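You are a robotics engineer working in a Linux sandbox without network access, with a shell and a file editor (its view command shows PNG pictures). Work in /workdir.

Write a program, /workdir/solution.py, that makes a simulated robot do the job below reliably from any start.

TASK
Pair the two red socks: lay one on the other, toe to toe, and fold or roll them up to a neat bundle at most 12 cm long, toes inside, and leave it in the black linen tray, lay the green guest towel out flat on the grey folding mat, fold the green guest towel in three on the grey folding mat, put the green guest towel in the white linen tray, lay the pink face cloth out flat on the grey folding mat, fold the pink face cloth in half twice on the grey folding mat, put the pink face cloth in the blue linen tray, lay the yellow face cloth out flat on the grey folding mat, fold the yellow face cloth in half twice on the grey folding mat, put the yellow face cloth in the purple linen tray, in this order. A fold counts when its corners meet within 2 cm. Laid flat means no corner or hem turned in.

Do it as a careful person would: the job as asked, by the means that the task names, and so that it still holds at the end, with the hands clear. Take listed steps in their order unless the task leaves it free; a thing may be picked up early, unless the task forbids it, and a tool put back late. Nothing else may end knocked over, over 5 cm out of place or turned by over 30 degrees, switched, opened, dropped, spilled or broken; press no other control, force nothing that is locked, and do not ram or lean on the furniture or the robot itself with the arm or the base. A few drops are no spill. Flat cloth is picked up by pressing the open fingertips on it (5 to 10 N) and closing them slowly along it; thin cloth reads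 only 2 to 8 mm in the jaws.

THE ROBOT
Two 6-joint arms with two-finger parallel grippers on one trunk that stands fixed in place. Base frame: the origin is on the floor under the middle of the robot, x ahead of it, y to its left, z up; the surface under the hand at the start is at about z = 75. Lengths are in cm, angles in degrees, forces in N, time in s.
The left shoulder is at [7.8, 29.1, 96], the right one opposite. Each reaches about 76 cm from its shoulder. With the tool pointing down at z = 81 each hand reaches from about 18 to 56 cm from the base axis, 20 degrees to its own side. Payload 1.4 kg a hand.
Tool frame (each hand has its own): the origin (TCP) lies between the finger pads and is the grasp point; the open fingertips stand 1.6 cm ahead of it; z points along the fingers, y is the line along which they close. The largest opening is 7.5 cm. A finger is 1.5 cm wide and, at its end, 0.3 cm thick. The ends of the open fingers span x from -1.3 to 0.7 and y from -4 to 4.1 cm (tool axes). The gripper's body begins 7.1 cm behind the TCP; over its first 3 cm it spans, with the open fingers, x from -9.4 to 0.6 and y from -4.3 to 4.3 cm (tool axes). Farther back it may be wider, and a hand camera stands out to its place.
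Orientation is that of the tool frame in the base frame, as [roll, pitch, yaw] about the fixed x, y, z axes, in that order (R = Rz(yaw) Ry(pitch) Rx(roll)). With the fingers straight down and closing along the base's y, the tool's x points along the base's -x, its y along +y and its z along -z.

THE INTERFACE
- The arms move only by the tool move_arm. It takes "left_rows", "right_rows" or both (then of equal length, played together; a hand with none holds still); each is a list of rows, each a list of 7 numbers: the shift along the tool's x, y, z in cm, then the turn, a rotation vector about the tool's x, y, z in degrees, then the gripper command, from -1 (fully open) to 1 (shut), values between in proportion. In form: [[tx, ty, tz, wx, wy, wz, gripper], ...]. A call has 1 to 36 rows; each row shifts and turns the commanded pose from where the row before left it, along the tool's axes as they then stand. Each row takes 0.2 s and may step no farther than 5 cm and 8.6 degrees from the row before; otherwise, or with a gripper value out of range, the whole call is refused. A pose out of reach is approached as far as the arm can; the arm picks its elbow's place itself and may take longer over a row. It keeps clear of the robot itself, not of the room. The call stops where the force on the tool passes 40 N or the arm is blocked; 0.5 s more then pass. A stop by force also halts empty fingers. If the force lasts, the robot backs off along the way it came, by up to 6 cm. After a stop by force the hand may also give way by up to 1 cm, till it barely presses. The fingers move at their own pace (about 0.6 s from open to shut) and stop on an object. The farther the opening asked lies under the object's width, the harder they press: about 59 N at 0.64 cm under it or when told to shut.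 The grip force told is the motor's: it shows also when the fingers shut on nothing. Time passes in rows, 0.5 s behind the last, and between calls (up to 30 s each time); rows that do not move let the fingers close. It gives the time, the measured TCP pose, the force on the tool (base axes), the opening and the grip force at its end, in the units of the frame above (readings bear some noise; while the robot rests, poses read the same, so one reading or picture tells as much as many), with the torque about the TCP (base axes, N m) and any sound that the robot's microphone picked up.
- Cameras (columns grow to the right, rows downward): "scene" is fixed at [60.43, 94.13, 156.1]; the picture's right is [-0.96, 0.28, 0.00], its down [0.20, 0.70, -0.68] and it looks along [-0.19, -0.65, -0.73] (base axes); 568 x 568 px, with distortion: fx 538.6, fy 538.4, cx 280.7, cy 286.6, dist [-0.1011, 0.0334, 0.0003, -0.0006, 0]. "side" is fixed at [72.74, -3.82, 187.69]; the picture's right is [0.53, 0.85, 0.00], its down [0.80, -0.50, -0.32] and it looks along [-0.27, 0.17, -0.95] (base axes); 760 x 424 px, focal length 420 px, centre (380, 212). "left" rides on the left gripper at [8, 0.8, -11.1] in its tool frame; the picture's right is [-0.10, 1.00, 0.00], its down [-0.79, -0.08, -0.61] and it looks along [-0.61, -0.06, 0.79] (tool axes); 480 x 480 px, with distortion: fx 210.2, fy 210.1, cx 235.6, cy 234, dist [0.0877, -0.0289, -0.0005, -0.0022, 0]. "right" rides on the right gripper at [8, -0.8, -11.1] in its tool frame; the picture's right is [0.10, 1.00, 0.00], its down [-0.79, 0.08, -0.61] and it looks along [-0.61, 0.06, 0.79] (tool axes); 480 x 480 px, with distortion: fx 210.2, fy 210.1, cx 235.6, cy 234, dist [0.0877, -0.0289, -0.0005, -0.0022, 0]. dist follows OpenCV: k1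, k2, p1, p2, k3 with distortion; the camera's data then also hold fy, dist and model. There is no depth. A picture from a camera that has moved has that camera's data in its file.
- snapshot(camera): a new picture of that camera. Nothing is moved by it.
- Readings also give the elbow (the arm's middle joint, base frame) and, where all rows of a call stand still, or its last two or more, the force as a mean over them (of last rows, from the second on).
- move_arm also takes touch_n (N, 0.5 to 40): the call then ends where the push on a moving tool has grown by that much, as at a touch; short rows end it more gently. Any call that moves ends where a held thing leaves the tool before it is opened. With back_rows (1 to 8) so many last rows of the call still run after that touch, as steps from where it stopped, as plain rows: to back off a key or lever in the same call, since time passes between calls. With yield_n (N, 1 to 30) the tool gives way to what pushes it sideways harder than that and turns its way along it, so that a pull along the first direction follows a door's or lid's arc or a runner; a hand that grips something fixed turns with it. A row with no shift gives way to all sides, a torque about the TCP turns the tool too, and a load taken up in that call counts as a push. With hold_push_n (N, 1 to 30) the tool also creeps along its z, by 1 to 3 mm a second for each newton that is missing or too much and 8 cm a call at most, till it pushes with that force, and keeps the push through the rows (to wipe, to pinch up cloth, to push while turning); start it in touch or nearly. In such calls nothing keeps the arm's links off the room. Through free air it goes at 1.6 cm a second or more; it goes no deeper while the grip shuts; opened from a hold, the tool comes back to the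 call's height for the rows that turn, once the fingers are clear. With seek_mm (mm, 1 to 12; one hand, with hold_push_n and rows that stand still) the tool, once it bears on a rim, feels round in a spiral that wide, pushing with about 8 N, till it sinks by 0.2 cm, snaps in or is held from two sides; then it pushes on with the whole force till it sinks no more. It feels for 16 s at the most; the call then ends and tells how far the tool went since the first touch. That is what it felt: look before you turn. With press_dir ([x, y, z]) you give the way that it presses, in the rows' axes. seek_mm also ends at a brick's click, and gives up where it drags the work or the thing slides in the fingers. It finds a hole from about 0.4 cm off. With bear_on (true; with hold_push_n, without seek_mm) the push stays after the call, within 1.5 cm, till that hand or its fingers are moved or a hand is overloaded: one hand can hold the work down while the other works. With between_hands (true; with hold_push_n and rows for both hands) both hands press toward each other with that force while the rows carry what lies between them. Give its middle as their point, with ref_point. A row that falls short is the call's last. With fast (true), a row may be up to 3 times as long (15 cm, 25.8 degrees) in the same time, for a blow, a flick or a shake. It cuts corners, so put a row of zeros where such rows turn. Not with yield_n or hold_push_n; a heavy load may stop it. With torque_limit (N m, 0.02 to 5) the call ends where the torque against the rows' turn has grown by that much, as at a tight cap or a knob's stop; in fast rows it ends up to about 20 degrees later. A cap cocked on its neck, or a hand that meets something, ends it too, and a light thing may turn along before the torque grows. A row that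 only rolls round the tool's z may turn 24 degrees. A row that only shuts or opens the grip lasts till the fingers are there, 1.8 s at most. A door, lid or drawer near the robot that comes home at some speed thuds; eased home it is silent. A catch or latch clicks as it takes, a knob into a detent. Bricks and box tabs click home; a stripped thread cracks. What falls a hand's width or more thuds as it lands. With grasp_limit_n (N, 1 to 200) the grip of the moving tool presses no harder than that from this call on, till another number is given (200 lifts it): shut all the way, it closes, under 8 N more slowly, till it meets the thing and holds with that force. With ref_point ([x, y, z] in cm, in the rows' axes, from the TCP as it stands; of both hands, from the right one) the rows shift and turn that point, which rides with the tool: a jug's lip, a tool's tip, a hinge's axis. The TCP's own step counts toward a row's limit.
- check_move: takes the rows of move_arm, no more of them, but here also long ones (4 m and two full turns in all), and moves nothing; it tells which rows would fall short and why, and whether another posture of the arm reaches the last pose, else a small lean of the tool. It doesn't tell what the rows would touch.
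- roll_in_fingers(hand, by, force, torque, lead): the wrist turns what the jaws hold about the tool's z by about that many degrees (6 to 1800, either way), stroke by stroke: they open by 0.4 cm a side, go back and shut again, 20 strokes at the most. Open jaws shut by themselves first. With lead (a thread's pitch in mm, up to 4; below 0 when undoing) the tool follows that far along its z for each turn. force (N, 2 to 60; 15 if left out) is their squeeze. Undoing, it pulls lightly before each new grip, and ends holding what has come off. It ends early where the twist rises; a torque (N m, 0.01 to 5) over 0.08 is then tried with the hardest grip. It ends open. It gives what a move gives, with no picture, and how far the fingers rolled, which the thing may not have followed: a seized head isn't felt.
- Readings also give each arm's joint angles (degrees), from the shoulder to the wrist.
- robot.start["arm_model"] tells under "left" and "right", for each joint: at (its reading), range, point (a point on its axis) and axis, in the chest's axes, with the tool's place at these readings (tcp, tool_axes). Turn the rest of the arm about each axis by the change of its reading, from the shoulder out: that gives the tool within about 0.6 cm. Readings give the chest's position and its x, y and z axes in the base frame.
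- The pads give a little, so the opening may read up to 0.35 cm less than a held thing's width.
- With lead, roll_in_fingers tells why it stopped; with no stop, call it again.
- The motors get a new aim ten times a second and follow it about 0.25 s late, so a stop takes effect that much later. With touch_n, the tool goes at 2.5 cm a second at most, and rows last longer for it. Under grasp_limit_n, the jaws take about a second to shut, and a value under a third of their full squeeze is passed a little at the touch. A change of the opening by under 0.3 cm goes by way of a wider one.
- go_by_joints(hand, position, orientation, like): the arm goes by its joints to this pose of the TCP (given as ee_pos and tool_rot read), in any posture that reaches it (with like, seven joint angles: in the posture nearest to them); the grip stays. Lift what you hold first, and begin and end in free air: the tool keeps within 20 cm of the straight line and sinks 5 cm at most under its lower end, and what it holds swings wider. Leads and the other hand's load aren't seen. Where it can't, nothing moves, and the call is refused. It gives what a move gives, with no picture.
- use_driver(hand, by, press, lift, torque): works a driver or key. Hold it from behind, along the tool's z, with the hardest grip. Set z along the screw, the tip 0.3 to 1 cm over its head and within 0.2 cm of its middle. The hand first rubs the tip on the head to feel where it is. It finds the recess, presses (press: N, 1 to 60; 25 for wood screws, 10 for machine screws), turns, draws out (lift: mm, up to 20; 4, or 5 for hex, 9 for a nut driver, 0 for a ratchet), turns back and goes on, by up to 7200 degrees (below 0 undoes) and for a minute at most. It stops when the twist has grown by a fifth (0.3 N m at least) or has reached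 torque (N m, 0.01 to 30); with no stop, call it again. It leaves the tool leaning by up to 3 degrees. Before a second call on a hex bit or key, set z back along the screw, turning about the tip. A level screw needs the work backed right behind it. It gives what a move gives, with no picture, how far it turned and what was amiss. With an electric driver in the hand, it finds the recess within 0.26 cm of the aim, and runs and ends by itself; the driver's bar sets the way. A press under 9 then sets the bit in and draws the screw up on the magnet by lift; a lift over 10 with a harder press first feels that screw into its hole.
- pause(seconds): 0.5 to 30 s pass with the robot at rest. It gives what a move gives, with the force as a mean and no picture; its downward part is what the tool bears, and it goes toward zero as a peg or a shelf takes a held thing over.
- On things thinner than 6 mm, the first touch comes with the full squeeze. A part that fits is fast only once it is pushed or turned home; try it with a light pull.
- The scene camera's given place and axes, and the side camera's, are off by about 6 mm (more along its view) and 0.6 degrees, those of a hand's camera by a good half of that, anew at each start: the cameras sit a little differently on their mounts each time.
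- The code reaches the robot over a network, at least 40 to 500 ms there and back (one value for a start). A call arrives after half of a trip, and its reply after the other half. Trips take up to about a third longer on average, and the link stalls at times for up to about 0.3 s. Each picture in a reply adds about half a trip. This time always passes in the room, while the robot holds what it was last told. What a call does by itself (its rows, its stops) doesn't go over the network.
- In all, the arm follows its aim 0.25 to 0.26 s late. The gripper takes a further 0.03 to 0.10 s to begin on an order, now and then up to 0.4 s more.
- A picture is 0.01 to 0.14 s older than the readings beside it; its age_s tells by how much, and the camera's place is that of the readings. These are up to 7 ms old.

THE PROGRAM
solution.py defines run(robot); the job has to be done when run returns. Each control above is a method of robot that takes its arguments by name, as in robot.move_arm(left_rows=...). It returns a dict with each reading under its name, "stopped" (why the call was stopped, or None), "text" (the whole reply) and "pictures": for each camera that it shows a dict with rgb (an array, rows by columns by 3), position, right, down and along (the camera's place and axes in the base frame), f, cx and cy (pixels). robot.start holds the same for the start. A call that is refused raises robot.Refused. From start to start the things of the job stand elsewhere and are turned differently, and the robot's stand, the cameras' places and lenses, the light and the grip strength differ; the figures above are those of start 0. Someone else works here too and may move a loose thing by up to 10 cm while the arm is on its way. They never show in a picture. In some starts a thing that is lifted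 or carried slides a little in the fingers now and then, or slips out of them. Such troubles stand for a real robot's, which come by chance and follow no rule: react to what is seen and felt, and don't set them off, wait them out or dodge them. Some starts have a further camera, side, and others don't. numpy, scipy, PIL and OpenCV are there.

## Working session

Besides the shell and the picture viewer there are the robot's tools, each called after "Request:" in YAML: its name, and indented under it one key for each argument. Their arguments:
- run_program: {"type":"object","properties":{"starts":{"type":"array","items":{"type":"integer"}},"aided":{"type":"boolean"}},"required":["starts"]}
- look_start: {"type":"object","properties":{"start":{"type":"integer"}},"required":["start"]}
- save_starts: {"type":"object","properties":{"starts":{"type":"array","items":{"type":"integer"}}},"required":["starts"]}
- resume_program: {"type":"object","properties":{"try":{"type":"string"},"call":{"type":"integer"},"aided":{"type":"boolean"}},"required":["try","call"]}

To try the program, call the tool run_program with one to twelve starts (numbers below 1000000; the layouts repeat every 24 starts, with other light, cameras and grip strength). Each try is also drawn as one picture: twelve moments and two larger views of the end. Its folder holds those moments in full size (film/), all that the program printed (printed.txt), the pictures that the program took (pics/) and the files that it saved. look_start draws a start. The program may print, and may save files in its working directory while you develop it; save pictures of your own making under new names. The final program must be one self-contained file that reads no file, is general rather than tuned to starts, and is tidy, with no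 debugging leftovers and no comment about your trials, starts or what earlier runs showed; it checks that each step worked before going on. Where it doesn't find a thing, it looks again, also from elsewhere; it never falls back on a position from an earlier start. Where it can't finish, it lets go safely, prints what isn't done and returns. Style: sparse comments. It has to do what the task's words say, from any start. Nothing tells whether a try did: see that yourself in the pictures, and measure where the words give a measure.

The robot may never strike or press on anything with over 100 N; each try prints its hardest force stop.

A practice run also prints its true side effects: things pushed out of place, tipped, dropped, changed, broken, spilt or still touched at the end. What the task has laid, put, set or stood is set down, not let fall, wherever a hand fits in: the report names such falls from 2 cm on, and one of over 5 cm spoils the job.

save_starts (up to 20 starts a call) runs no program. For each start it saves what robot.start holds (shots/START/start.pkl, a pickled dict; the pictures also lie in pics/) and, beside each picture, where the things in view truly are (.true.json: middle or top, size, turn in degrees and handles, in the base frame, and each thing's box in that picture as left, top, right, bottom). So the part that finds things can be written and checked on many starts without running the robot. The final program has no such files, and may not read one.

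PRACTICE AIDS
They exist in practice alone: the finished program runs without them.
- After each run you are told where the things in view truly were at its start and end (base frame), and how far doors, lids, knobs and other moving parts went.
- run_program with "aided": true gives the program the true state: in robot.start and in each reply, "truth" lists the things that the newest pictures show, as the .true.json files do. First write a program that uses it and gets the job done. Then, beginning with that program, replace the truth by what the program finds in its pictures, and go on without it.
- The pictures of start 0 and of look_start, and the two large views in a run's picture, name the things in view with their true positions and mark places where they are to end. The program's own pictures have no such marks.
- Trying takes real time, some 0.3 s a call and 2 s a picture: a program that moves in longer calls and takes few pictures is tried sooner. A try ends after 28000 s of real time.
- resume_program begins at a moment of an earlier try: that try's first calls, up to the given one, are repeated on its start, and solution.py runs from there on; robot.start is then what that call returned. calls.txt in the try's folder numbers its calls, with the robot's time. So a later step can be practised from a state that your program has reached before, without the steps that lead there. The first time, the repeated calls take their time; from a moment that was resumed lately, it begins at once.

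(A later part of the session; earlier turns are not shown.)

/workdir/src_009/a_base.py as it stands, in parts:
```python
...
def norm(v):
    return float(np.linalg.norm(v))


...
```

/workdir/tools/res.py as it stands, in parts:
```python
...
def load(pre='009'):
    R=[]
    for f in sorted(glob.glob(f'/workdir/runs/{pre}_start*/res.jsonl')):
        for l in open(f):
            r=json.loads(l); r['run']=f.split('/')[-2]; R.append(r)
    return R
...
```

```bash
cd /workdir; cat src/h_fold.py src/i_socks.py src/j_job.py
```

```text
# ---------------------------------------------------------------- folding and putting away

class Untidy(Exception):
    """The piece didn't come out as it should and has to be begun again."""

    def __init__(self, outline):
        self.outline = outline


def cheapest(plans):
    return min(plans, key=lambda plan: plan[0])


def arcs(grips, height, arc, count=9, tilt=0.0):
    """For each grip the way over to where it ends, `height` above the mat."""
    paths = {}
    for h, g in grips.items():
        way = at(g.ends, MAT_Z + height) - g.tip
        paths[h] = [(g.tip + way * (1 - math.cos(t)) / 2 + UP * arc * norm(way) / 2 * math.sin(t),
                     tipped(-unit(way[:2]), tilt * max(0.0, -math.cos(t))) @ g.turned(t / math.pi))
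                    for t in np.linspace(0, math.pi, count + 1)[1:]]
    return paths


class Folder(Spreader):
    """Folds linen and lays it into its tray."""

    def edge_spot(self, edge, out, layers, skew=0.0, give=12, **more):
        """A spot on a straight edge; thick edges need a deeper bite and a lower outer finger."""
        bite = self.robot.vary("bite", 1.9, 2.4) + 0.15 * (layers - 1) + 0.5 * self.misses(edge)
        return Spot(edge - bite * out, heading(out) + skew, give, bite + self.robot.vary("lip", 1.0, 1.6) + 0.15 * (layers - 1),
                    height=0.25 * layers - 0.05, dip=self.robot.vary("dip", 2.0, 5.0) + 2.5 * (layers - 1), **more)

    def plan_over(self, spots):
        """Cost and grips for turning these spots over, with either hand at each."""
        plans = []
        for hands in (HANDS, HANDS[::-1]):
            cost, grips = self.plan_pinch(dict(zip(hands, spots)))
            plans.append((cost if cost >= BLOCKED else cost + self.route(arcs(grips, 1.2, 0.6, 3))[0], grips))
        return cheapest(plans)

    def plan_fold(self, quad, k, share, layers=1, place=None, skew=30):
        """Cost, grips and outward heading for folding side k over by that share of the depth.
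        Two hands take its corners, or one hand the `place` along it."""
        (a, b, c, d), out, plans = np.roll(quad, -k, 0), outward(quad)[k], []
        for inset in (2.2, 3.5, 5.0):
            spots, t = [], inset / norm(b - a)
            for t, aslant in ((t, -skew), (1 - t, skew)) if place is None else ((place, 0),):
                edge, goal = a + t * (b - a), d + t * (c - d)
                spot = self.edge_spot(edge, out, layers, aslant, 12 + abs(aslant) / 2, turn=-2 * aslant, over=True)
                spot.ends = edge + share * (goal - edge) + (edge - spot.point)
                spots.append(spot)
            cost, grips = self.plan_over(spots)
            plans.append((cost + 1.5 * (inset - 2.2), grips, out))
            if not BLOCKED < cost < 2.5 * BLOCKED:
                break
        return cheapest(plans)

    def turn_over(self, outline, grips, height, arc, tilt=0.0, away=0.0):
        if not self.pinch(outline, grips):
            return False
        paths = arcs(grips, height, arc, tilt=tilt)
        self.carry(paths, 2.5)
        self.robot.say("over", *[x for h in grips for x in (self.tip(h) - paths[h][-1][0], self.force(h), self.gap(h))]); self.robot.extra_look(grips)  #DEV
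        self.let_go(grips, away=away * unit(sum(g.ends - g.tip[:2] for g in grips.values())))
        return True

    def inspect(self, linen, around, size, layers, stage):
        """The piece's outline, if it is a neat rectangle of that size."""
        outline = self.survey(linen.colour, around, CLOTH_Z + 0.25 * (layers - 1))[0]
        quad = outline.quad()
        neat = outline.misfit(quad) < 1.2 + self.slack and off_square(quad, size) < 1.8 + self.slack
        neat = self.robot.note(stage, linen, outline, neat, size=size)  #DEV
        if not neat:
            raise Untidy(outline)
        return outline

    def fold(self, linen, outline, plan, layers, sizes, stage):
        """Makes the fold that `plan` finds for the piece's corners. Returns the outline and the way the crease faces."""
        self.robot.fresh()  #DEV
        for _ in range(4):
            cost, grips, crease = plan(outline.quad())
            self.robot.planned(stage, linen, outline, cost, grips, crease)  #DEV
            if cost >= BLOCKED:
                break
            if self.turn_over(outline, grips, self.robot.vary("end", 0.7, 1.3) + 0.25 * layers[1], self.robot.vary("arc", 0.55, 0.8),
                              self.robot.vary("tilt", 0, 25), self.robot.vary("away", 0, 2)):
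                return self.inspect(linen, outline.pts, sizes[1], layers[1], stage), crease
            outline = self.inspect(linen, outline.pts, sizes[0], layers[0], "again")
        raise Untidy(outline)

    def fold_in_four(self, linen, outline):
        """Returns the outline, its size and layers, and the sides to lift it by."""
        whole, half, quarter = (np.divide(linen.size, parts) for parts in ((1, 1), (1, 2), (2, 2)))

        def first(quad):
            plans = [self.plan_fold(quad, k, 1.0, skew=self.robot.vary("skew", 10, 30)) for k in range(4)]
            return min(plans, key=lambda plan: plan[0] - plan[2][0])

        def second(quad):
            ks, place = [(side_facing(quad, crease) + k) % 4 for k in (1, 3)], self.robot.vary("place", 0.5, 0.62)
            plans = [self.plan_fold(quad, k, 1.0, 2, t) for k, t in zip(ks, (place, 1 - place))]
            return min(plans, key=lambda plan: plan[0] + unit(arm_base("left") - quad.mean(0)) @ plan[2])

        outline, crease = self.fold(linen, outline, first, (1, 2), (whole, half), "half")
        outline, spine = self.fold(linen, outline, second, (2, 4), (half, quarter), "quarter")
        self.robot.fresh()  #DEV
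        return outline, quarter, 4, [self.robot.vary("by", spine, spine, -spine, crease, names=("spine", "spine", "open", "crease"))]

    def plan_swing(self, quad, k, far):
        """Cost and grips for taking side k by its corners and laying it down as the far or the near side."""
        (a, b), out, goal = np.roll(quad, -k, 0)[:2], outward(quad)[k], self.berth(21, 26, far)[:2]
        turn, inset = wrap(self.world.x[2] + 180 * (not far) - heading(out)), 2.2 * unit(b - a)
        return (*self.plan_pinch({h: self.edge_spot(edge, out, 2, skew, 30, ends=goal + (0, 10 * SIDE[h]), turn=turn)
                                  for h, edge, skew in zip(HANDS[::-1] if far else HANDS, (a + inset, b - inset), (-20, 20))}), far)

    def swing_round(self, linen, outline, crease, size):
        """Lifts a part-folded piece by its crease and lays it down with the crease across the robot's front."""
        self.robot.fresh()  #DEV
        for _ in range(4):
            quad = outline.quad()
            cost, grips, far = min((self.plan_swing(quad, side_facing(quad, crease), far) for far in (False, True)),
                                   key=lambda plan: plan[0] + 3 * plan[2])
            self.robot.planned("swing", linen, outline, cost, grips, toward(180 * (not far)))  #DEV
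            if cost >= BLOCKED:
                break
            if self.pinch(outline, grips):
                self.spread(grips, size[1], size[0], False, far)
                return self.inspect(linen, self.world.mat(shrink=4), size, 2, "swing"), toward(self.world.x[2] + 180 * (not far))
            outline = self.inspect(linen, outline.pts, size, 2, "again")
        raise Untidy(outline)

    def fold_in_three(self, linen, outline):
        whole, part, third = (np.multiply(linen.size, (share, 1)) for share in (1, 2 / 3, 1 / 3))

        def first(quad):
            return cheapest([self.plan_fold(quad, k, 0.655) for k in np.argsort(sides(quad))[:2]])

        def second(quad):
            return self.plan_fold(quad, side_facing(quad, -crease), 1.0, skew=self.robot.vary("skew", 10, 30) if crease[0] < 0 else 30)

        outline, crease = self.fold(linen, outline, first, (1, 2), (whole, part), "part")
        outline, crease = self.swing_round(linen, outline, crease, part)
        outline, crease = self.fold(linen, outline, second, (2, 3), (part, third), "third")
        self.robot.fresh()  #DEV
        return outline, third, 3, [perp(crease), -perp(crease)]

    def plan_stow(self, quad, handles, layers, tray):
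        """Cost, grips and the heading along which to lay the piece into the tray, and how much of it hangs."""
        plans = []
        for k, side in itertools.product([side_facing(quad, way) for way in handles], range(4)):
            (a, b, c, d), out, way = np.roll(quad, -k, 0), outward(quad)[k], tray.yaw + 90 * side
            depth = norm(c + d - a - b) / 2
            if tray.size[side % 2] < max(tray.size):
                continue
            shortest = wrap(way - heading(out))
            for h, turn in itertools.product(HANDS, (shortest, shortest - math.copysign(360, shortest))):
                spot = self.edge_spot((a + b) / 2, out, layers, turn=turn)
                bite = norm((a + b) / 2 - spot.point)
                spot.ends = tray.centre + toward(way) * (depth / 2 - bite + 0.5)
                if abs(turn) < 230 and norm(spot.ends - arm_base(h)) < 70:
                    cost, grips = self.plan_pinch({h: spot})
                    R, hang = grips[h].turned(1), depth - bite
                    cost += 2 * self.route({h: [(at(spot.ends - toward(way) * hang, MAT_Z + hang + 5), R),
                                                (at(spot.ends, MAT_Z + 1.5), R)]})[0]
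                    plans.append((cost + abs(turn) / 180, grips, way, hang))
        return cheapest(plans + [(99.0, None, 0.0, 0.0)])

    def moved_tray(self, hand, tray):
        """How far the tray has been moved and turned, judged from the hand that hovers over it and the fixed camera."""
        centre, yaw = tray.centre, tray.yaw
        views = [self.look(hand), self.look("scene")]
        seen = tray.update(views)
        self.robot.keep("recheck", views); self.robot.say("recheck", seen, tray.centre - centre, self.robot.tray_error(tray))  #DEV
        if not seen or norm(tray.centre - centre) < 2.5:
            tray.centre, tray.yaw = centre, yaw
        return tray.centre - centre, wrap(tray.yaw - yaw, 90)

    def lay_in(self, grips, tray, way, hang, layers):
        """Peels the piece off the mat, carries it hanging and lays it into the tray, trailing."""
        (h, grip), = grips.items()
        back, top = at(toward(grip.out + 180), 0), MAT_Z + hang + 5.5
        drag, ends = self.robot.vary("drag", 0.0, 1.0) + hang / 25, grip.ends - tray.centre
        up = [grip.tip + (0.85 * back + UP) * hang * t for t in (0.3, 0.6, 0.9)]
        over = spaced([up[-1], at(up[-1], top), at(grip.ends - toward(way) * (hang + drag - 1), top)])
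        shares = np.r_[[0] * len(up), np.linspace(0, 1, len(over))]
        self.carry({h: [(p, grip.turned(t)) for p, t in zip(up + over, shares)]}, 3.5)
        _, turn = self.moved_tray(h, tray)
        ahead, R = at(toward(way + turn), 0), rot([0, 0, turn]) @ grip.turned(1)
        end = at(tray.centre, MAT_Z + 0.6 + 0.25 * layers) + rot([0, 0, turn]) @ at(ends, 0)
        run, fall = ahead * (hang + drag - 1), UP * (hang - 1)
        down = [at(end - run, top)] + [end - run * (1 - t - 0.3 * t * (1 - t)) + fall * (1 - t + 0.3 * t * (1 - t))
                                       for t in np.linspace(0, 1, 6)]
        self.carry({h: [(p, R) for p in down]}, 2.0)
        self.robot.say("in", self.tip(h) - end, self.force(h), self.gap(h)); self.robot.extra_look(grips)  #DEV
        self.let_go(grips, 2.0)

    def stow(self, linen, outline, size, layers, handles):
        tray = self.find_tray(linen.tray)
        for _ in range(4):
            cost, grips, way, hang = self.plan_stow(outline.quad(), handles, layers, tray)
            if cost >= BLOCKED:
                cost, grips, way, hang = self.plan_stow(outline.quad(), handles + [-w for w in handles], layers, tray)
            self.robot.planned("stow", linen, outline, cost, grips, toward(way))  #DEV
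            if cost >= 2 * BLOCKED:
                raise Failed(f"can't bring the {linen.name} to the {linen.tray} linen tray")
            if self.pinch(outline, grips):
                self.lay_in(grips, tray, way, hang, layers)
                outline = self.inspect(linen, tray.corners(), size, layers, "stowed")
                if tray.beyond(outline.pts).max() < 0.5 + self.slack:
                    return
                break
            outline = self.inspect(linen, outline.pts, size, layers, "again")
        raise Untidy(outline)

    def do_linen(self, linen):
        outline = None
        for self.slack in (0.0, 0.0, 0.3, 0.6, 1.0):
            outline = self.lay_out(linen, outline)
            try:
                fold = self.fold_in_three if linen.size[0] > linen.size[1] else self.fold_in_four
                return self.stow(linen, *fold(linen, outline))
            except Untidy as untidy:
                outline = untidy.outline
        raise Failed(f"the {linen.name} won't fold neatly")
# ---------------------------------------------------------------- socks

SOCK_AREA, SOCK_LENGTH = 182.0, 31.0
SOCK_BITE = 2.0


def flat_sock(outline, most):
    """The piece as a sock, if it is as long as one and covers at most `most` times as much."""
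    if not 0.75 < outline.area / SOCK_AREA < most or outline.length() < 0.8 * SOCK_LENGTH:
        return None
    sock = Sock(outline)
    return sock if abs(sock.length - SOCK_LENGTH) < 2.5 else None


class Valet(Folder):
    """Pairs the socks, too."""

    def end_spot(self, end, way, bite, lip, **more):
        bite += 0.6 * self.misses(end)
        spot = Spot(end - bite * way, heading(way), 25, bite + lip, **more)
        return spot, bite

    def plan_stack(self, top, low):
        """Cost and grips for laying one sock on the other by toe and cuff."""
        spots = []
        for end, way, goal, goal_way, bite, past in ((top.cuff, top.leg, low.cuff, low.leg, SOCK_BITE, 0.5),
                                                     (top.toe, top.foot, low.toe, low.foot, SOCK_BITE + 0.4, 1.0)):
            spot, bite = self.end_spot(end, way, bite, 1.2, turn=wrap(heading(goal_way) - heading(way)))
            spot.ends = goal - (bite - past) * goal_way
            spots.append(spot)
        plans = []
        for hands in (HANDS, HANDS[::-1]):
            cost, grips = self.plan_pinch(dict(zip(hands, spots)))
            cost += self.route({h: [(at(g.ends, MAT_Z + 1.2), g.turned(1))] for h, g in grips.items()})[0]
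            plans.append((cost + abs(spots[0].turn) / 20, grips, top, low))
        return cheapest(plans)

    def stack(self, socks):
        """Lifts one sock by its ends and trails it onto the other, heel first. False if that can't be done."""
        cost, grips, top, low = min((self.plan_stack(*pair) for pair in (socks, socks[::-1])),
                                    key=lambda plan: plan[0] + norm(plan[3].bend - self.on_mat(-6, 0)) / 3)
        self.robot.say("stack", cost, top.bend, low.bend)  #DEV
        if cost >= BLOCKED:
            return False
        if self.pinch(top.outline, grips):
            heel = at(low.bend - sum(g.ends for g in grips.values()) / 2, 0)
            sag, heel, paths = norm(heel), unit(heel), {}
            for h, g in grips.items():
                end = at(g.ends, MAT_Z + 1.2)
                stops = [g.tip, g.tip + heel * 2 + UP * (sag + 5), end + heel * (sag + 3) + UP * (sag + 4), end + heel * 1.5 + UP * 0.8]
                paths[h] = [(p, g.turned(min(1, k / 5))) for k, p in enumerate(
                    [p for a, b in zip(stops, stops[1:]) for p in np.linspace(a, b, 4)[1:]] + [end])]
            self.carry(paths, 3.0)
            self.let_go(grips)
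        return True

    def straighten(self, outline, lane):
        """Takes a sock, or a tangle of both, by one end and lays it across the mat, toe to the right."""
        P, plans = outline.pts, []
        for p in (P[i] for i in np.unravel_index(spatial.distance.cdist(P, P).argmax(), (len(P),) * 2)):
            way = unit(p - outline.cells[np.linalg.norm(outline.cells - p, axis=1) < 6].mean(0))
            spot = self.end_spot(p, way, 3.0, 1.0)[0]
            plans += [self.plan_pinch({h: spot}) for h in HANDS if self.misses(p) < 2]
        cost, grips = cheapest(plans + [(BLOCKED, None)])
        grips = grips if cost < BLOCKED else self.any_hold(outline)
        if self.pinch(outline, grips):
            self.drape(grips, SOCK_LENGTH, (lane,), (90, 270))

    def fold_socks(self, outline, plan, height):
        """One fold of the pair; the outline after it."""
        for _ in range(3):
            cost, grips = self.plan_over([plan(outline)])
            done = cost < BLOCKED and self.turn_over(outline, grips, height, 0.75)
            before, outline = outline, self.survey("red", outline.pts, CLOTH_Z + 0.8)[0]
            self.robot.socks("fold", outline)  #DEV
            if done and outline.length() < 0.75 * before.length():
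                return outline
            if abs(outline.length() - before.length()) > 2.5:
                break
        raise Untidy(outline)

    def bundle(self, pair):
        """Folds the feet onto the legs, then the heels over the toes. Returns the outline."""
        def feet(outline):
            sock = Sock(outline)
            spot, bite = self.end_spot(sock.toe, sock.foot, 2.6, 1.6, height=0.5, dip=6.0)
            spot.ends = sock.bend + sock.leg * (norm(sock.toe - sock.bend) - bite - self.robot.vary("short", 2.2, 3.2))
            spot.turn = wrap(heading(sock.leg) - heading(-sock.foot))
            return spot

        def heels(outline):
            rel = outline.cells - outline.centre
            along = (rel @ pair.leg)[np.abs(cross(pair.leg, rel)) < 1]
            spot, _ = self.end_spot(outline.centre + pair.leg * along.min(), -pair.leg, 2.6, 2.2, height=0.8, dip=8.0)
            spot.ends = outline.centre + pair.leg * (along.max() - self.robot.vary("cover", 1.2, 2.2))
            return spot

        outline = self.fold_socks(self.fold_socks(pair.outline, feet, 1.5), heels, 2.6)
        if outline.length() > 11.5:
            raise Untidy(outline)
        return outline

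    def stow_bundle(self, outline, along):
        """Grips the bundle across its whole width, so that it stays shut, and sets it down in the black tray."""
        tray = self.find_tray("black")
        for _ in range(3):
            spot = Spot(outline.centre - perp(along) * 3.75, heading(perp(along)), 15, 7.5, height=0.5, dip=0.0)
            cost, grips = cheapest([(cost + max(0.0, norm(tray.centre - arm_base(h)) - 55), grips)
                                    for h in HANDS for cost, grips in [self.plan_pinch({h: spot})]])
            if self.pinch(outline, grips, hover=6):
                break
            outline = self.survey("red", outline.pts, CLOTH_Z + 1.0)[0]
            if outline.length() > 11.5:
                raise Untidy(outline)
        else:
            raise Untidy(outline)
        (h, grip), = grips.items()
        way = unit(tray.centre - arm_base(h))
        short = way * np.clip(norm(tray.centre - arm_base(h)) - 64, 0, 2.5)
        over = spaced([grip.tip, grip.tip + UP * 12, at(tray.centre - short, MAT_Z + 14)])
        turn = wrap(heading(way) - grip.yaw)
        self.carry({h: [(p, tool_frame(grip.yaw + turn * t)) for p, t in zip(over, np.linspace(0, 1, len(over)))]})
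        self.moved_tray(h, tray)
        self.carry({h: [(at(tray.centre - short, MAT_Z + z), tool_frame(heading(way))) for z in (14, 8, 2)]})
        self.robot.say("in", self.tip(h), self.force(h), self.gap(h))  #DEV
        self.let_go(grips, 5.0, -way * 2, 7.0)
        outline = self.survey("red", tray.corners(), CLOTH_Z + 1.2)[0]
        self.robot.socks("stowed", outline)  #DEV
        if outline.length() > 12 + self.slack or tray.beyond(outline.pts).max() > 0.5 + self.slack:
            raise Untidy(outline)

    def do_socks(self):
        around, self.slack = self.world.mat(shrink=2), 0.0
        for _ in range(14):
            pieces = self.survey("red", around)[:2]
            self.robot.socks("look", pieces[0])  #DEV
            socks = [flat_sock(piece, 1.2 if len(pieces) == 2 else 1.45) for piece in pieces]
            around = np.concatenate([self.world.mat(shrink=2)] + [piece.pts for piece in pieces])
            try:
                if len(pieces) == 1 and socks[0]:
                    return self.stow_bundle(self.bundle(socks[0]), socks[0].leg)
                if not (len(pieces) == 2 and all(socks) and self.stack(socks)):
                    k = socks.index(None) if None in socks else int(np.argmax([piece.centre[0] for piece in pieces]))
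                    rest = pieces[k - 1].centre - self.on_mat(0, 0)
                    self.straighten(pieces[k], -7 if rest[0] > 0 else 9)
                elif not self.missed:
                    around = min(pieces, key=lambda piece: norm(piece.centre - self.tip("left")[:2] / 2 - self.tip("right")[:2] / 2)).pts
            except Untidy as untidy:
                self.slack += 0.4
                self.straighten(untidy.outline, -3)
        raise Failed("the red socks won't make a neat bundle")
# ---------------------------------------------------------------- the job

LINENS = (Linen("green", "guest towel", (39.3, 25.2), "white"), Linen("pink", "face cloth", (24.5, 24.5), "blue"),
          Linen("yellow", "face cloth", (24.5, 24.5), "purple"))


def run(robot):
    valet = Valet(robot)
    steps = [("pairing the red socks and leaving them in the black tray", valet.do_socks)]
    steps += [(f"folding the {linen.name} and putting it in the {linen.tray} tray", functools.partial(valet.do_linen, linen))
              for linen in LINENS]
    try:
        valet.get_bearings()
        while steps:
            steps[0][1]()
            steps.pop(0)
    except (Failed, robot.Refused) as trouble:
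        print(f"Stopped: {trouble}. Not done: {'; '.join(name for name, _ in steps)}.")
    valet.stand_down()
```

```bash
cd /workdir; cat src/dev.py src/x_dev.py; cat build.sh; cat tools/res.py; cat tools/fake.py; ls runs | tail -15; ls runs/009_start48 | head -30
```

```text
import os, pickle, time, json, traceback
class TimeUp(BaseException): pass
TRAYNAME={'black':'linen sock','white':'linen towel','blue':'linen pink','purple':'linen yellow'}
def plain(v):
    if isinstance(v,np.ndarray): return np.round(v,2).tolist()
    if isinstance(v,(np.floating,float)): return round(float(v),3)
    if isinstance(v,(np.integer,np.bool_)): return v.item()
    if isinstance(v,dict): return {k:plain(x) for k,x in v.items()}
    if isinstance(v,(list,tuple)): return [plain(x) for x in v]
    return v
def fold_error(stage,C,quad):
    """oracle: how far corners that should meet are apart"""
    C=C[:,:2]; D=np.linalg.norm(C[:,None]-C,axis=-1)
    if stage=='half': return min(max(D[0,1],D[2,3]),max(D[1,2],D[0,3]))
    if stage=='quarter': return D.max()
    if stage=='third': return np.linalg.norm(quad[:,None]-C,axis=-1).min(1).max()
    pairs=[(0,1),(2,3)] if D[0,1]+D[2,3]<D[1,2]+D[0,3] and abs(D[0,1]-25)<4 else [(1,2),(3,0)]
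    d=np.sort(np.linalg.norm(C[:,None]-quad,axis=-1).min(1)); return max(d[1],abs(d[2]-13),abs(d[3]-13))
class Tap:
    """dev only: records every call"""
    def __init__(self, robot, cap=1e9):
        self.r=robot; self.start=robot.start; self.Refused=robot.Refused; self.t0=time.time(); self.time=robot.start.get('time_s',0); self.cap=cap
        self.f=open('log.pkl','wb'); self.out=open('say.txt','w'); self.n=0; self.P={}; self.V={}; self.plan={}
        self.no=int(os.getcwd().split('start')[-1].split('_')[0]); self.T={}; self.take(robot.start); self.k=0; self.rng=np.random.default_rng(self.no+int(self.t0)%1000*1000)
        self.use_oracle=False
    def take(self,r):
        k=0
        for t in r.get('truth',[]):
            n=t['name']
            if n=='red sock': n+=str(k); k+=1
            self.T[n]=t
    def __getattr__(self, name):
        def call(**kw):
            if time.time()-self.t0>self.cap: raise TimeUp()
            r=getattr(self.r,name)(**kw); self.n+=1
            self.take(r)
            if 'time_s' in r: self.time=r['time_s']
            pickle.dump((name,kw,{k:v for k,v in r.items() if k!='pictures'},time.time()-self.t0),self.f); self.f.flush()
            if name=='move_arm':
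                w=[l for l in r['text'].split('\n') if not l.startswith(('time_s','left_','right_','chest','left joints allow','right joints allow','stops so far')) and 'changed by as much' not in l]
                if w: self.say('   !',' | '.join(w).replace(', approached as far as the arm can','')[:200])
            return r
        return call
    def say(self,*a):
        f=lambda x:np.round(x,2 if np.size(x)==1 else 1).tolist() if isinstance(x,(np.ndarray,float,np.floating)) else x
        print('[#%d %.0f/%.0f]'%(self.n,self.time,time.time()-self.t0),*[str(f(x)).replace(', ',',') for x in a],file=self.out,flush=True)
    def off(self):
        return at(self.rig.world.x[:2]-np.array(self.T['grey folding mat']['top'][:2]),0)
    def true(self,name,key='own_corners'):
        return np.array(self.T[name][key])+self.off() if name in self.T and 'grey folding mat' in self.T else None
    def tray_error(self,tray):
        t=self.true(TRAYNAME[tray.colour],'top')
        return None if t is None else tray.centre-t[:2]
    def keep(self,tag,views,found=(),**more):
        self.k+=1; os.makedirs('v',exist_ok=True)
        vs=[]
        for view in views:
            d={k:v for k,v in view.__dict__.items() if k not in('ch','free')}; d['free']=np.packbits(view.free>0.5); d['cast']=self.rig.world.cast.get(view.name); vs.append(d)
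        pickle.dump(dict(views=vs,mat=self.rig.world.x[:3].copy(),T=dict(self.T),n=self.n,pts=[o.pts for o in found],z=found[0].patch.z if found else 75.7,**more),open('v/%03d_%s.pkl'%(self.k,tag),'wb'))
    def extra_look(self,hands,cam=None):
        if self.P.get('extra'):
            for h in ([cam] if cam else hands): self.keep('extra',[self.rig.look(h,own=False)])
    def vary(self,name,*options,names=None):
        if name in self.P: return self.P[name]
        if name not in self.V:
            i=self.rng.integers(len(options)); self.V[name]=(i,names[i] if names else options[i])
        return options[self.V[name][0]]
    def fresh(self,*names):
        self.V={k:v for k,v in self.V.items() if names and k not in names}
    def result(self,**kw):
        kw.update(k=self.k,no=self.no,n=self.n,t=self.time,V={k:v[1] for k,v in self.V.items()})
        print(json.dumps(plain(kw)),file=open('res.jsonl','a'))
    def oracle(self,linen,rated,known):
        C=self.true(linen.name)
        if C is None: return self.say('   cand',[round(p,2) for c,p in rated if p>0.15])
        pickle.dump((self.k,linen.colour,known),open('known.pkl','ab'))
        d=[np.linalg.norm(C[:,:2]-c.point,axis=1).min() for c,_ in rated]
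        self.say('   cand',[(round(p,2),round(float(x),1)) for (c,p),x in zip(rated,d) if p>0.15 or x<2])
    def pinched(self,grips):
        f=self.rig; self.say('shut',*[x for h in grips for x in (f.tip(h),f.force(h),f.gap(h),f.now[h+'_gripper_force'])])
        for h,g in grips.items():
            self.result(what='pinch',hand=h,gap=f.gap(h),tip=g.tip,point=g.spot.point,out=g.out,opening=g.spot.opening,dip=g.spot.dip,height=g.spot.height,over=g.spot.over,lean=math.degrees(math.acos(min(1,-g.axes[2,2]))))
    def planned(self,stage,linen,outline,cost,grips,way):
        self.say('PLAN',stage,cost,list(grips or ()),way,{k:v[1] for k,v in self.V.items()})
        self.plan=dict(q0=outline.quad(),C0=self.true(linen.name),way=way,cost=cost,k0=self.k,grips={h:(g.spot.point,g.spot.ends,g.out) for h,g in (grips or {}).items()})
    def note(self,stage,linen,outline,verdict=None,**more):
        q=outline.quad(); C=self.true(linen.name); err=None; t=self.T.get(linen.name,{})
        if C is not None and stage not in('flat','again'):
            err=fold_error({'swing':'part','stowed':'third' if linen.colour=='green' else 'quarter'}.get(stage,stage),C,q)
        self.say('NOTE',stage,verdict,sides(q),'misfit',outline.misfit(q),'off',off_square(q,more.get('size',linen.size)),'err',err,t.get('lies_open'),t.get('top_z'),C)
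        tray=self.rig.trays[linen.tray]
        self.result(what=stage,name=linen.name,C=C,quad=q,misfit=outline.misfit(q),err=err,verdict=verdict,open=t.get('lies_open'),top=t.get('top_z'),
                    tray=(tray.centre,tray.yaw),**(self.plan if stage!='flat' else {}),**more)
        if self.use_oracle and err is not None: return err<self.use_oracle or stage=='stowed'
        return verdict
    def socks(self,stage,outline):
        T=None
        if 'red sock1' in self.T: T=np.array([np.r_[self.true('red sock%d'%k),[self.true('red sock%d'%k,'neck')]] for k in (0,1)])
        self.say('SOCKS',stage,outline.area,outline.length(),None if T is None else np.linalg.norm(T[0]-T[1],axis=1))
        self.result(what='sock'+stage,T=T,area=outline.area,length=outline.length(),centre=outline.centre)
def run(robot):
    tap=Tap(robot,CAP); f=Valet(tap); tap.rig=f; tap.use_oracle=ORACLE; tap.P.update(FIXED)
    k=tap.no%3 if ROTATE else 0
    try:
        f.get_bearings()
        tap.say('trays',*[x for t in f.found_trays() for x in (t.colour,t.centre,tap.tray_error(t))])
        for name,job in [('socks',f.do_socks)]+[(L.name,lambda L=L:f.do_linen(L)) for L in LINENS[k:]+LINENS[:k]]:
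            try: tap.say('JOB',name); job(); tap.say('DONE',name)
            except Exception:
                tap.say('FAILED',traceback.format_exc()[-600:]); f.stand_down()
        f.stand_down(); tap.say('END')
    except (Exception,TimeUp): tap.say('ABORT',traceback.format_exc()[-300:])
CAP=3600; ORACLE=4.0; ROTATE=True; FIXED=dict(extra=1)
#!/bin/bash
cd /workdir/src; out=/workdir/solution.py; : > $out
for f in "$@"; do cat $f.py >> $out; printf '\n\n' >> $out; done
python3 -c "import ast;ast.parse(open('$out').read())"
import json,glob,sys,numpy as np
def load(pre='009'):
    R=[]
    for f in sorted(glob.glob(f'/workdir/runs/{pre}_start*/res.jsonl')):
        for l in open(f):
            r=json.loads(l); r['run']=f.split('/')[-2]; R.append(r)
    return R
if __name__=='__main__':
    R=load(sys.argv[1])
    for w in sys.argv[2].split(','):
        print('==',w)
        for r in R:
            if r['what']==w:
                q=np.array(r['quad']); s=np.linalg.norm(np.roll(q,-1,0)-q,axis=1)
                print(r['no'],'k%d'%r['k'],r['name'][:3],'t%d'%r['t'],'err',r['err'] and round(r['err'],1),int(bool(r['verdict'])),'mis %.1f'%r['misfit'],np.round(s,1).tolist(),'top',r['top'],'open',r['open'],'way',np.round(r.get('way',0),1).tolist(),'/'.join(h[0] for h in r.get('grips',{})),' '.join(f'{k}={v}' for k,v in r['V'].items()))
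"""dry run of solution.py against a kinematic stand-in with paper-like cloth, to catch crashes"""
import sys,os,json,pickle,time,numpy as np,cv2
from scipy.spatial.transform import Rotation
s=int(sys.argv[1]); G={}
os.system(f'rm -rf /tmp/dry_start{s}'); os.makedirs(f'/tmp/dry_start{s}',exist_ok=True); os.chdir(f'/tmp/dry_start{s}')
exec(open('/workdir/solution.py').read(),G)
H=G['HANDS']; unit=G['unit']; toward=G['toward']
def rgb(t,g=130): t=G['TINTS'][t] if isinstance(t,str) else t; return [min(255,(g+4)*np.exp(t[0])-4),g,min(255,(g+4)*np.exp(t[1])-4)]
def fill(poly):
    lo=poly.min(0)-1; m=np.zeros((400,400),np.uint8); cv2.fillPoly(m,[np.round((poly-lo)/0.15).astype(np.int32)],1)
    return np.argwhere(m)[:,::-1]*0.15+lo
class Fake:
    class Refused(Exception): pass
    def __init__(self):
        self.start=d=pickle.load(open(f'/workdir/shots/{s}/start.pkl','rb'))
        self.T=T=json.load(open(f'/workdir/shots/{s}/pics/000_scene.true.json'))['things']
        self.P={h:(np.array(d[h+'_ee_pos']),Rotation.from_euler('xyz',d[h+'_tool_rot'],degrees=True).as_matrix()) for h in H}; self.t=0; self.d=dict(d)
        self.C=[]; self.hold={}; self.rays={}
        for t in T:
            if 'own_corners' not in t: continue
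            oc=np.array(t['own_corners'])[:,:2]; c=np.array(t['corners'])[:,:2]
            if 'sock' in t['name']:
                n=np.array(t['neck'][:2]); toe=oc[0]; f=unit(oc[1]-oc[0]); w=np.array([f[1],-f[0]])
                poly=np.array([toe+w*2,toe+f*3+w*4,oc[1],oc[2],oc[3],n,toe+f*2-w*1.5])
            else: poly=cv2.convexHull(oc.astype(np.float32))[:,0].astype(float)
            self.C.append(dict(t=t,pts=np.r_[oc,fill(poly)],col=t['name'].split()[0]))
        self.mat=[t for t in T if 'mat' in t['name']][0]
        for n in d['pictures']: d['pictures'][n]=self.render(n)
        d['truth']=self.truth()
    def truth(self):
        for c in self.C: c['t']['own_corners']=np.c_[c['pts'][:4],[75.6]*4].tolist()
        return json.loads(json.dumps(self.T))
    def tip(self,h): p,R=self.P[h]; return (p+1.6*R[:,2])
    def move_arm(self,**kw):
        r=dict(self.d); r['text']='time_s'; r['pictures']={}; r['stopped']=None; rel={}
        for h in H:
            for row in kw.get(h+'_rows',[]):
                p,R=self.P[h]; k=3 if kw.get('fast') else 1
                assert np.linalg.norm(row[:3])<=5*k and np.linalg.norm(row[3:6])<=8.6*k and -1<=row[6]<=1
                p=p+R@row[:3]; R=R@G['rot'](row[3:6]); self.P[h]=p,R; tp=self.tip(h)
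                if row[6]>0.9 and h not in self.hold and tp[2]<77:
                    d=[np.linalg.norm(c['pts']-tp[:2],axis=1).min() for c in self.C]; ks=[k for k in range(len(d)) if d[k]<1.5]
                    if ks: self.hold[h]=(ks,tp,G['heading'](R[:2,1]))
                if row[6]<0.9 and h in self.hold: rel[h]=self.hold.pop(h)+(tp,G['heading'](R[:2,1]))
                r[h+'_finger_gap']=max(0.3*(h in self.hold),(1-row[6])*3.75)
                q=G['inverse'](h,p,R); sl=np.minimum(q-G['LIMITS'][:,0],G['LIMITS'][:,1]-q).min()
                if sl<-4: print('slack',h,sl.round(),p.round(0),self.t)
            p,R=self.P[h]; r[h+'_ee_pos']=p; r[h+'_tool_rot']=Rotation.from_matrix(R).as_euler('xyz',degrees=True)
        if rel: self.release(list(rel.values()))
        self.t+=0.8+0.2*max(len(v) for k,v in kw.items() if k.endswith('_rows') and isinstance(v,list)); r['time_s']=self.t; self.d=r; r['truth']=self.truth()
        return r
    def release(self,rel):
        a=np.mean([x[1][:2] for x in rel],0); b=np.mean([x[3][:2] for x in rel],0)
        f=sys._getframe(); names={}
        while f: names[f.f_code.co_name]=f.f_locals; f=f.f_back
        for k in rel[0][0]:
            c=self.C[k]; P=c['pts']
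            if 'pinch' in names: continue
            if 'spread' in names and names['spread']['taut']:
                size=(25.2,39.3) if c['col']=='green' else (24.5,24.5)
                q=G['rectangle'](b+[size[0]/2-2,0],np.random.uniform(-3,3),size); c['pts']=np.r_[q,fill(q)]
            elif 'drape' in names and c['col']!='red':
                t=names['drape']['tail']; u=unit(b-t); n=G['perp'](u); q=np.array([t,(t+b)/2+8*n,b+2*u,(t+b)/2-6*n]); c['pts']=np.r_[q,fill(q)]
            elif 'turn_over' in names:
                u=unit(b-a); a=a-u*0+np.mean([g.spot.point-g.tip[:2] for g in names['turn_over']['grips'].values()],0); t=(P-(a+b)/2)@u; c['pts']=P-2*np.minimum(t,0)[:,None]*u
            else:
                th=rel[0][4]-rel[0][2] if len(rel)==1 else G['heading'](rel[0][3]-rel[1][3])-G['heading'](rel[0][1]-rel[1][1])
                gs=[names[n]['grips'] for n in('spread','lay_in','stack') if n in names]
                if gs: a=np.mean([g.spot.point for g in gs[0].values()],0)
                c['pts']=(P-a)@G['rot']([0,0,th])[:2,:2].T+b
    def render(self,camera):
        p=dict(self.start['pictures'][camera])
        if camera in self.P:
            p0=np.array(self.start[camera+'_ee_pos']); R0=Rotation.from_euler('xyz',self.start[camera+'_tool_rot'],degrees=True).as_matrix(); q,R=self.P[camera]; D=R@R0.T
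            p['position']=q+D@(p['position']-p0)
            for k in ('right','down','along'): p[k]=D@p[k]
        v=G['View'](camera,p); h,w=p['rgb'].shape[:2]
        if camera not in self.rays: self.rays[camera]=v.ideal(np.indices((w,h)).T.reshape(-1,2))
        d=self.rays[camera]@v.R.T; xy=(v.pos+d*((75.4-v.pos[2])/np.minimum(d[:,2],-1e-3))[:,None])[:,:2]
        tex=np.zeros((1200,700,3),np.uint8); tex[:]=rgb('wood'); pix=lambda x:np.round((x-[-10,-100])/0.16).astype(np.int32)
        cv2.fillPoly(tex,[pix(G['rectangle'](np.array(self.mat['top'][:2]),self.mat['yaw'],self.mat['size']))],rgb('grey'))
        for t in self.T:
            if t['name'].startswith('linen'):
                col={'sock':rgb('grey',25),'towel':rgb('grey',220),'pink':rgb('blue'),'yellow':rgb('purple',90)}[t['name'].split()[1]]
                cv2.fillPoly(tex,[pix(G['rectangle'](np.array(t['top'][:2]),t['yaw'],np.array(t['size'])+0.6))],col)
        for c in self.C:
            m=np.zeros(tex.shape[:2],np.uint8); q=np.clip(pix(c['pts']),0,[699,1199]); m[q[:,1],q[:,0]]=1
            tex[cv2.morphologyEx(m,cv2.MORPH_CLOSE,np.ones((3,3),np.uint8))>0]=rgb(c['col'],70 if c['col']=='red' else 130)
        p['rgb']=cv2.remap(tex,((xy-[-10,-100])/0.16).reshape(h,w,2).astype(np.float32),None,cv2.INTER_LINEAR)
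        return p
    def snapshot(self,camera):
        self.t+=0.4
        return {'pictures':{camera:self.render(camera)},'text':'','truth':self.truth(),'time_s':self.t}
if __name__=='__main__':
    G['View'].fingertips=lambda self,g:g
    t0=time.process_time(); G['run'](Fake()); L=[l[:150] for l in open('say.txt').read().split('\n') if any(w in l for w in (sys.argv[2].split(',') if len(sys.argv)>2 else ['PLAN','DONE','FAIL','Error','END','ABORT','stack','Failed']))]; print('\n'.join(L[:60])); print('cpu',time.process_time()-t0)
007_start8
008_start2
008_start3
009_start48
009_start49
009_start50
009_start51
009_start52
009_start53
009_start57
009_start58
009_start59
009_start60
009_start65
009_start67
calls.txt
film
film.png
known.pkl
log.pkl
pics
printed.txt
res.jsonl
say.txt
solution.py
v
```

```bash
cd /workdir; export OMP_NUM_THREADS=1 OPENBLAS_NUM_THREADS=1; cat > tools/q2.py <<'E'
import sys; sys.path.insert(0,'/workdir/tools')
from res import *
R=load(sys.argv[1]); last={}
for r in R:
    if r['what']=='half': last[r['run']]=r
    if r['what']=='quarter' and r['C0'] is not None:
        h=last[r['run']]; u=-np.array(r['way']); v=-np.array(h['way']); v=v-u*(u@v); v/=np.linalg.norm(v)
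        C0=np.array(r['C0']); C=np.array(r['C']); H0=np.array(h['C0'])
        moved1=(H0[:,:2]@v)<np.median(H0[:,:2]@v); moved2=(C0[:,:2]@u)<np.median(C0[:,:2]@u)
        L=[np.flatnonzero((moved1==a)&(moved2==b)) for a,b in((0,0),(1,0),(1,1),(0,1))]
        if any(len(x)!=1 for x in L): continue
        L=[x[0] for x in L]; f=lambda d:'(%4.1f %4.1f)'%(d[:2]@u,d[:2]@v)
        print(r['no'],'k%3d'%r['k'],'before 2-1',f(C0[L[1]]-C0[L[0]]),'3-4',f(C0[L[2]]-C0[L[3]]),'| after',*[f(C[k]-C[L[0]]) for k in L[1:]],'z',np.round(C[L,2]-75.3,1),'err %.1f'%r['err'],'top',r['top'],' '.join(f'{k[:3]}={x}' for k,x in r['V'].items()))
E
python3 tools/q2.py 009; python3 - <<'E'
import pickle,glob
d=pickle.load(open(sorted(glob.glob('/workdir/runs/009_start50/v/*'))[-1],'rb'))
for k in ('pink face cloth','green guest towel','red sock0','linen pink'): print(d['T'][k])
E
```

```text
50 k 28 before 2-1 (-0.6 -1.6) 3-4 ( 1.0 -0.3) | after ( 0.1 -1.1) ( 0.4 -0.7) (-1.4 -0.2) z [0.5 1.5 2.2 2.3] err 1.9 top 80.0 pla=0.62 bit=2.4 lip=1.6 dip=5.0 end=0.7 arc=0.8 til=0 awa=2
50 k 49 before 2-1 ( 0.2 -2.1) 3-4 ( 1.4 -0.8) | after ( 0.1 -1.6) ( 1.5 -1.1) ( 0.3 -0.6) z [0.4 1.1 1.6 2.5] err 1.9 top 80.3 pla=0.5 bit=1.9 lip=1.0 dip=5.0 end=1.3 arc=0.8 til=0 awa=0
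50 k 75 before 2-1 (-0.8 -1.3) 3-4 ( 1.2  0.1) | after ( 0.0 -1.0) ( 0.5 -0.4) (-0.6 -0.7) z [0.7 1.1 1.7 2.2] err 1.1 top 79.5 pla=0.5 bit=1.9 lip=1.6 dip=2.0 end=0.7 arc=0.8 til=25 awa=0
52 k 36 before 2-1 (-0.3  0.7) 3-4 ( 0.3 -0.7) | after (-0.4  0.7) ( 2.1 -1.2) (-0.3  0.5) z [0.3 0.9 0.6 2.3] err 3.1 top 79.3 pla=0.62 bit=1.9 lip=1.0 dip=5.0 end=1.3 arc=0.8 til=0 awa=0
52 k 69 before 2-1 ( 0.5 -0.4) 3-4 ( 0.7 -0.7) | after ( 0.3 -0.4) ( 1.0 -1.1) (-1.6  0.0) z [0.4 0.9 1.4 3.1] err 2.8 top 80.2 pla=0.62 bit=2.4 lip=1.6 dip=2.0 end=1.3 arc=0.8 til=0 awa=0
52 k 91 before 2-1 (-0.6 -0.7) 3-4 (-0.1 -1.3) | after (-1.8 -0.2) ( 1.0 -2.5) (-11.2  4.1) z [0.3 0.9 1.  0.3] err 13.8 top 78.5 pla=0.5 bit=2.4 lip=1.0 dip=2.0 end=1.3 arc=0.8 til=25 awa=0
52 k120 before 2-1 ( 0.4 -0.9) 3-4 ( 0.6 -1.1) | after ( 0.1 -0.6) ( 0.6 -1.3) (-2.5 -0.2) z [0.8 1.3 1.7 2.1] err 3.3 top 80.1 pla=0.62 bit=1.9 lip=1.6 dip=2.0 end=0.7 arc=0.55 til=25 awa=0
52 k141 before 2-1 (-0.2 -0.5) 3-4 ( 0.3 -1.0) | after (-0.2 -0.5) (-0.3 -1.3) (-2.7 -0.2) z [0.7 1.2 1.6 2. ] err 2.7 top 79.4 pla=0.5 bit=2.4 lip=1.0 dip=5.0 end=0.7 arc=0.55 til=0 awa=0
53 k 29 before 2-1 (-1.1  2.3) 3-4 (-0.2 -1.2) | after (-1.4  2.2) (-0.4  1.3) (-15.0  3.8) z [0.3 1.  1.4 0.3] err 15.5 top 78.4 pla=0.62 bit=1.9 lip=1.6 dip=2.0 end=1.3 arc=0.8 til=0 awa=2
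53 k 46 before 2-1 ( 0.0 -1.3) 3-4 ( 0.6 -3.2) | after (-0.9 -0.8) ( 0.9 -1.4) (-2.3  0.5) z [1.4 0.9 0.9 1.4] err 3.8 top 79.8 pla=0.62 bit=2.4 lip=1.6 dip=2.0 end=0.7 arc=0.8 til=0 awa=2
53 k111 before 2-1 (-0.1 -0.8) 3-4 ( 0.6 -0.4) | after (-0.1 -0.8) ( 1.1 -0.0) (-0.7  1.1) z [0.3 0.8 1.1 1.8] err 2.1 top 79.1 pla=0.62 bit=1.9 lip=1.0 dip=5.0 end=1.3 arc=0.8 til=25 awa=0
53 k129 before 2-1 (-0.0  0.2) 3-4 ( 0.1  0.0) | after (-0.1  0.1) ( 0.2 -0.4) (-1.3 -0.4) z [0.3 0.9 1.4 2.1] err 1.5 top 78.7 pla=0.5 bit=1.9 lip=1.6 dip=2.0 end=1.3 arc=0.55 til=0 awa=0
53 k147 before 2-1 (-1.2 -0.4) 3-4 (-0.2 -0.6) | after (-0.9  0.1) ( 0.7 -0.4) (-2.1  1.1) z [0.5 1.1 1.1 2.1] err 3.1 top 79.5 pla=0.5 bit=2.4 lip=1.6 dip=5.0 end=0.7 arc=0.8 til=25 awa=2
57 k115 before 2-1 ( 0.5 -0.8) 3-4 ( 1.0 -0.1) | after (-0.9  0.1) ( 1.8 -0.7) (-1.1 -0.7) z [0.6 1.  0.3 3. ] err 2.9 top 79.3 pla=0.5 bit=2.4 lip=1.6 dip=5.0 end=1.3 arc=0.8 til=25 awa=2
57 k139 before 2-1 ( 0.0 -1.4) 3-4 ( 0.5 -1.4) | after (-0.1 -1.3) ( 0.4 -1.7) (-2.0 -0.7) z [1.  1.  1.4 2. ] err 2.5 top 79.6 pla=0.5 bit=1.9 lip=1.0 dip=5.0 end=1.3 arc=0.55 til=25 awa=0
57 k159 before 2-1 ( 0.0 -1.5) 3-4 ( 0.7 -0.4) | after ( 0.0 -1.5) (-0.5 -0.6) (-2.3 -0.5) z [0.4 0.9 0.9 2.2] err 2.5 top 79.0 pla=0.5 bit=1.9 lip=1.0 dip=2.0 end=0.7 arc=0.55 til=0 awa=0
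58 k 42 before 2-1 (-0.5  2.5) 3-4 ( 0.1  3.0) | after (-0.5  2.5) (-2.2  1.8) (-14.3  2.5) z [0.3 0.3 1.3 1.9] err 14.5 top 79.1 pla=0.5 bit=1.9 lip=1.0 dip=2.0 end=0.7 arc=0.55 til=25 awa=2
58 k 83 before 2-1 ( 0.3 -2.6) 3-4 ( 0.5 -0.6) | after ( 0.4 -2.4) (-0.6 -1.5) (-2.4 -0.4) z [1.6 1.9 2.2 2.8] err 3.4 top 79.7 pla=0.5 bit=1.9 lip=1.0 dip=2.0 end=1.3 arc=0.55 til=25 awa=0
59 k 50 before 2-1 (-2.0  0.2) 3-4 ( 0.2 -1.6) | after (-1.9  0.2) (-2.0 -3.0) (-17.7  2.8) z [0.3 0.8 2.2 1.1] err 17.9 top 79.1 pla=0.62 bit=1.9 lip=1.0 dip=2.0 end=0.7 arc=0.55 til=25 awa=2
59 k 67 before 2-1 ( 0.0 -2.0) 3-4 ( 0.6 -2.1) | after (-0.1 -2.2) ( 0.3 -1.9) (-10.0  1.1) z [1.1 1.9 2.9 0.7] err 10.8 top 80.3 pla=0.5 bit=1.9 lip=1.0 dip=2.0 end=1.3 arc=0.8 til=0 awa=0
59 k 83 before 2-1 (-0.3  0.8) 3-4 (-0.2 -1.2) | after (-0.4  0.7) (-1.8 -0.2) (-3.4  0.7) z [0.3 1.1 2.8 2.4] err 3.5 top 81.2 pla=0.62 bit=1.9 lip=1.6 dip=5.0 end=0.7 arc=0.55 til=25 awa=0
67 k 29 before 2-1 (-0.4 -0.3) 3-4 (-0.1 -0.6) | after (-1.1 -0.6) ( 0.3 -0.4) (-2.3  0.7) z [0.3 0.8 1.2 1.8] err 2.8 top 79.7 pla=0.5 bit=2.4 lip=1.6 dip=5.0 end=1.3 arc=0.8 til=25 awa=2
67 k 55 before 2-1 (-0.4 -2.0) 3-4 ( 0.6 -1.3) | after (-0.0 -1.4) (-0.5 -0.7) (-2.6  1.0) z [1.3 1.1 1.5 2.2] err 3.5 top 79.6 pla=0.5 bit=1.9 lip=1.0 dip=2.0 end=1.3 arc=0.55 til=25 awa=0
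67 k 80 before 2-1 ( 0.1 -0.9) 3-4 ( 0.0 -0.3) | after (-0.5 -1.2) ( 0.8 -0.9) (-2.7 -0.1) z [0.3 0.9 1.5 2.6] err 3.6 top 80.1 pla=0.5 bit=2.4 lip=1.0 dip=5.0 end=0.7 arc=0.8 til=25 awa=0
67 k104 before 2-1 (-0.2 -0.5) 3-4 (-0.1  0.2) | after (-1.5 -0.0) (-0.2 -0.0) (-3.6 -0.1) z [1.2 1.3 2.7 2.1] err 3.6 top 79.6 pla=0.62 bit=2.4 lip=1.0 dip=2.0 end=1.3 arc=0.55 til=25 awa=0
67 k128 before 2-1 ( 0.1 -1.0) 3-4 ( 0.4 -0.7) | after ( 0.2 -0.7) ( 0.8 -0.9) (-1.6 -0.2) z [0.3 0.9 1.3 2.1] err 2.5 top 79.1 pla=0.5 bit=1.9 lip=1.0 dip=5.0 end=1.3 arc=0.8 til=25 awa=2
{'name': 'pink face cloth', 'centre': [41.8, -49.9, 77.0], 'corners': [[34.6, -44.5, 76.0], [37.7, -60.7, 75.2], [47.3, -56.9, 76.5], [46.7, -41.7, 75.5]], 'top_z': 81.4, 'own_corners': [[34.6, -44.5, 76.0], [39.0, -52.0, 75.3], [37.7, -60.7, 75.2], [38.1, -42.6, 75.8]], 'lies_open': 0.31}
{'name': 'green guest towel', 'centre': [34.0, -11.7, 75.8], 'corners': [[23.1, 1.0, 76.5], [22.7, -23.9, 76.6], [49.2, -24.5, 76.5], [49.1, 1.1, 75.6]], 'top_z': 77.3, 'own_corners': [[33.9, -25.0, 76.4], [34.9, -0.1, 77.3], [49.1, 1.1, 75.6], [49.2, -24.5, 76.5]], 'lies_open': 0.69}
{'name': 'red sock', 'centre': [66.9, 9.6, 77.0], 'corners': [[61.4, 7.2, 76.0], [68.9, 4.8, 76.6], [70.3, 12.6, 76.4], [63.5, 13.1, 77.4]], 'top_z': 79.9, 'own_corners': [[66.1, 13.0, 76.2], [66.7, 12.9, 79.7], [62.9, 12.4, 75.6], [61.4, 7.2, 76.0]], 'lies_open': 0.35, 'neck': [64.4, 7.6, 76.9]}
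{'name': 'linen pink', 'top': [26.0, 31.4, 75.4], 'size': [15.2, 15.2], 'yaw': -90.0}
```

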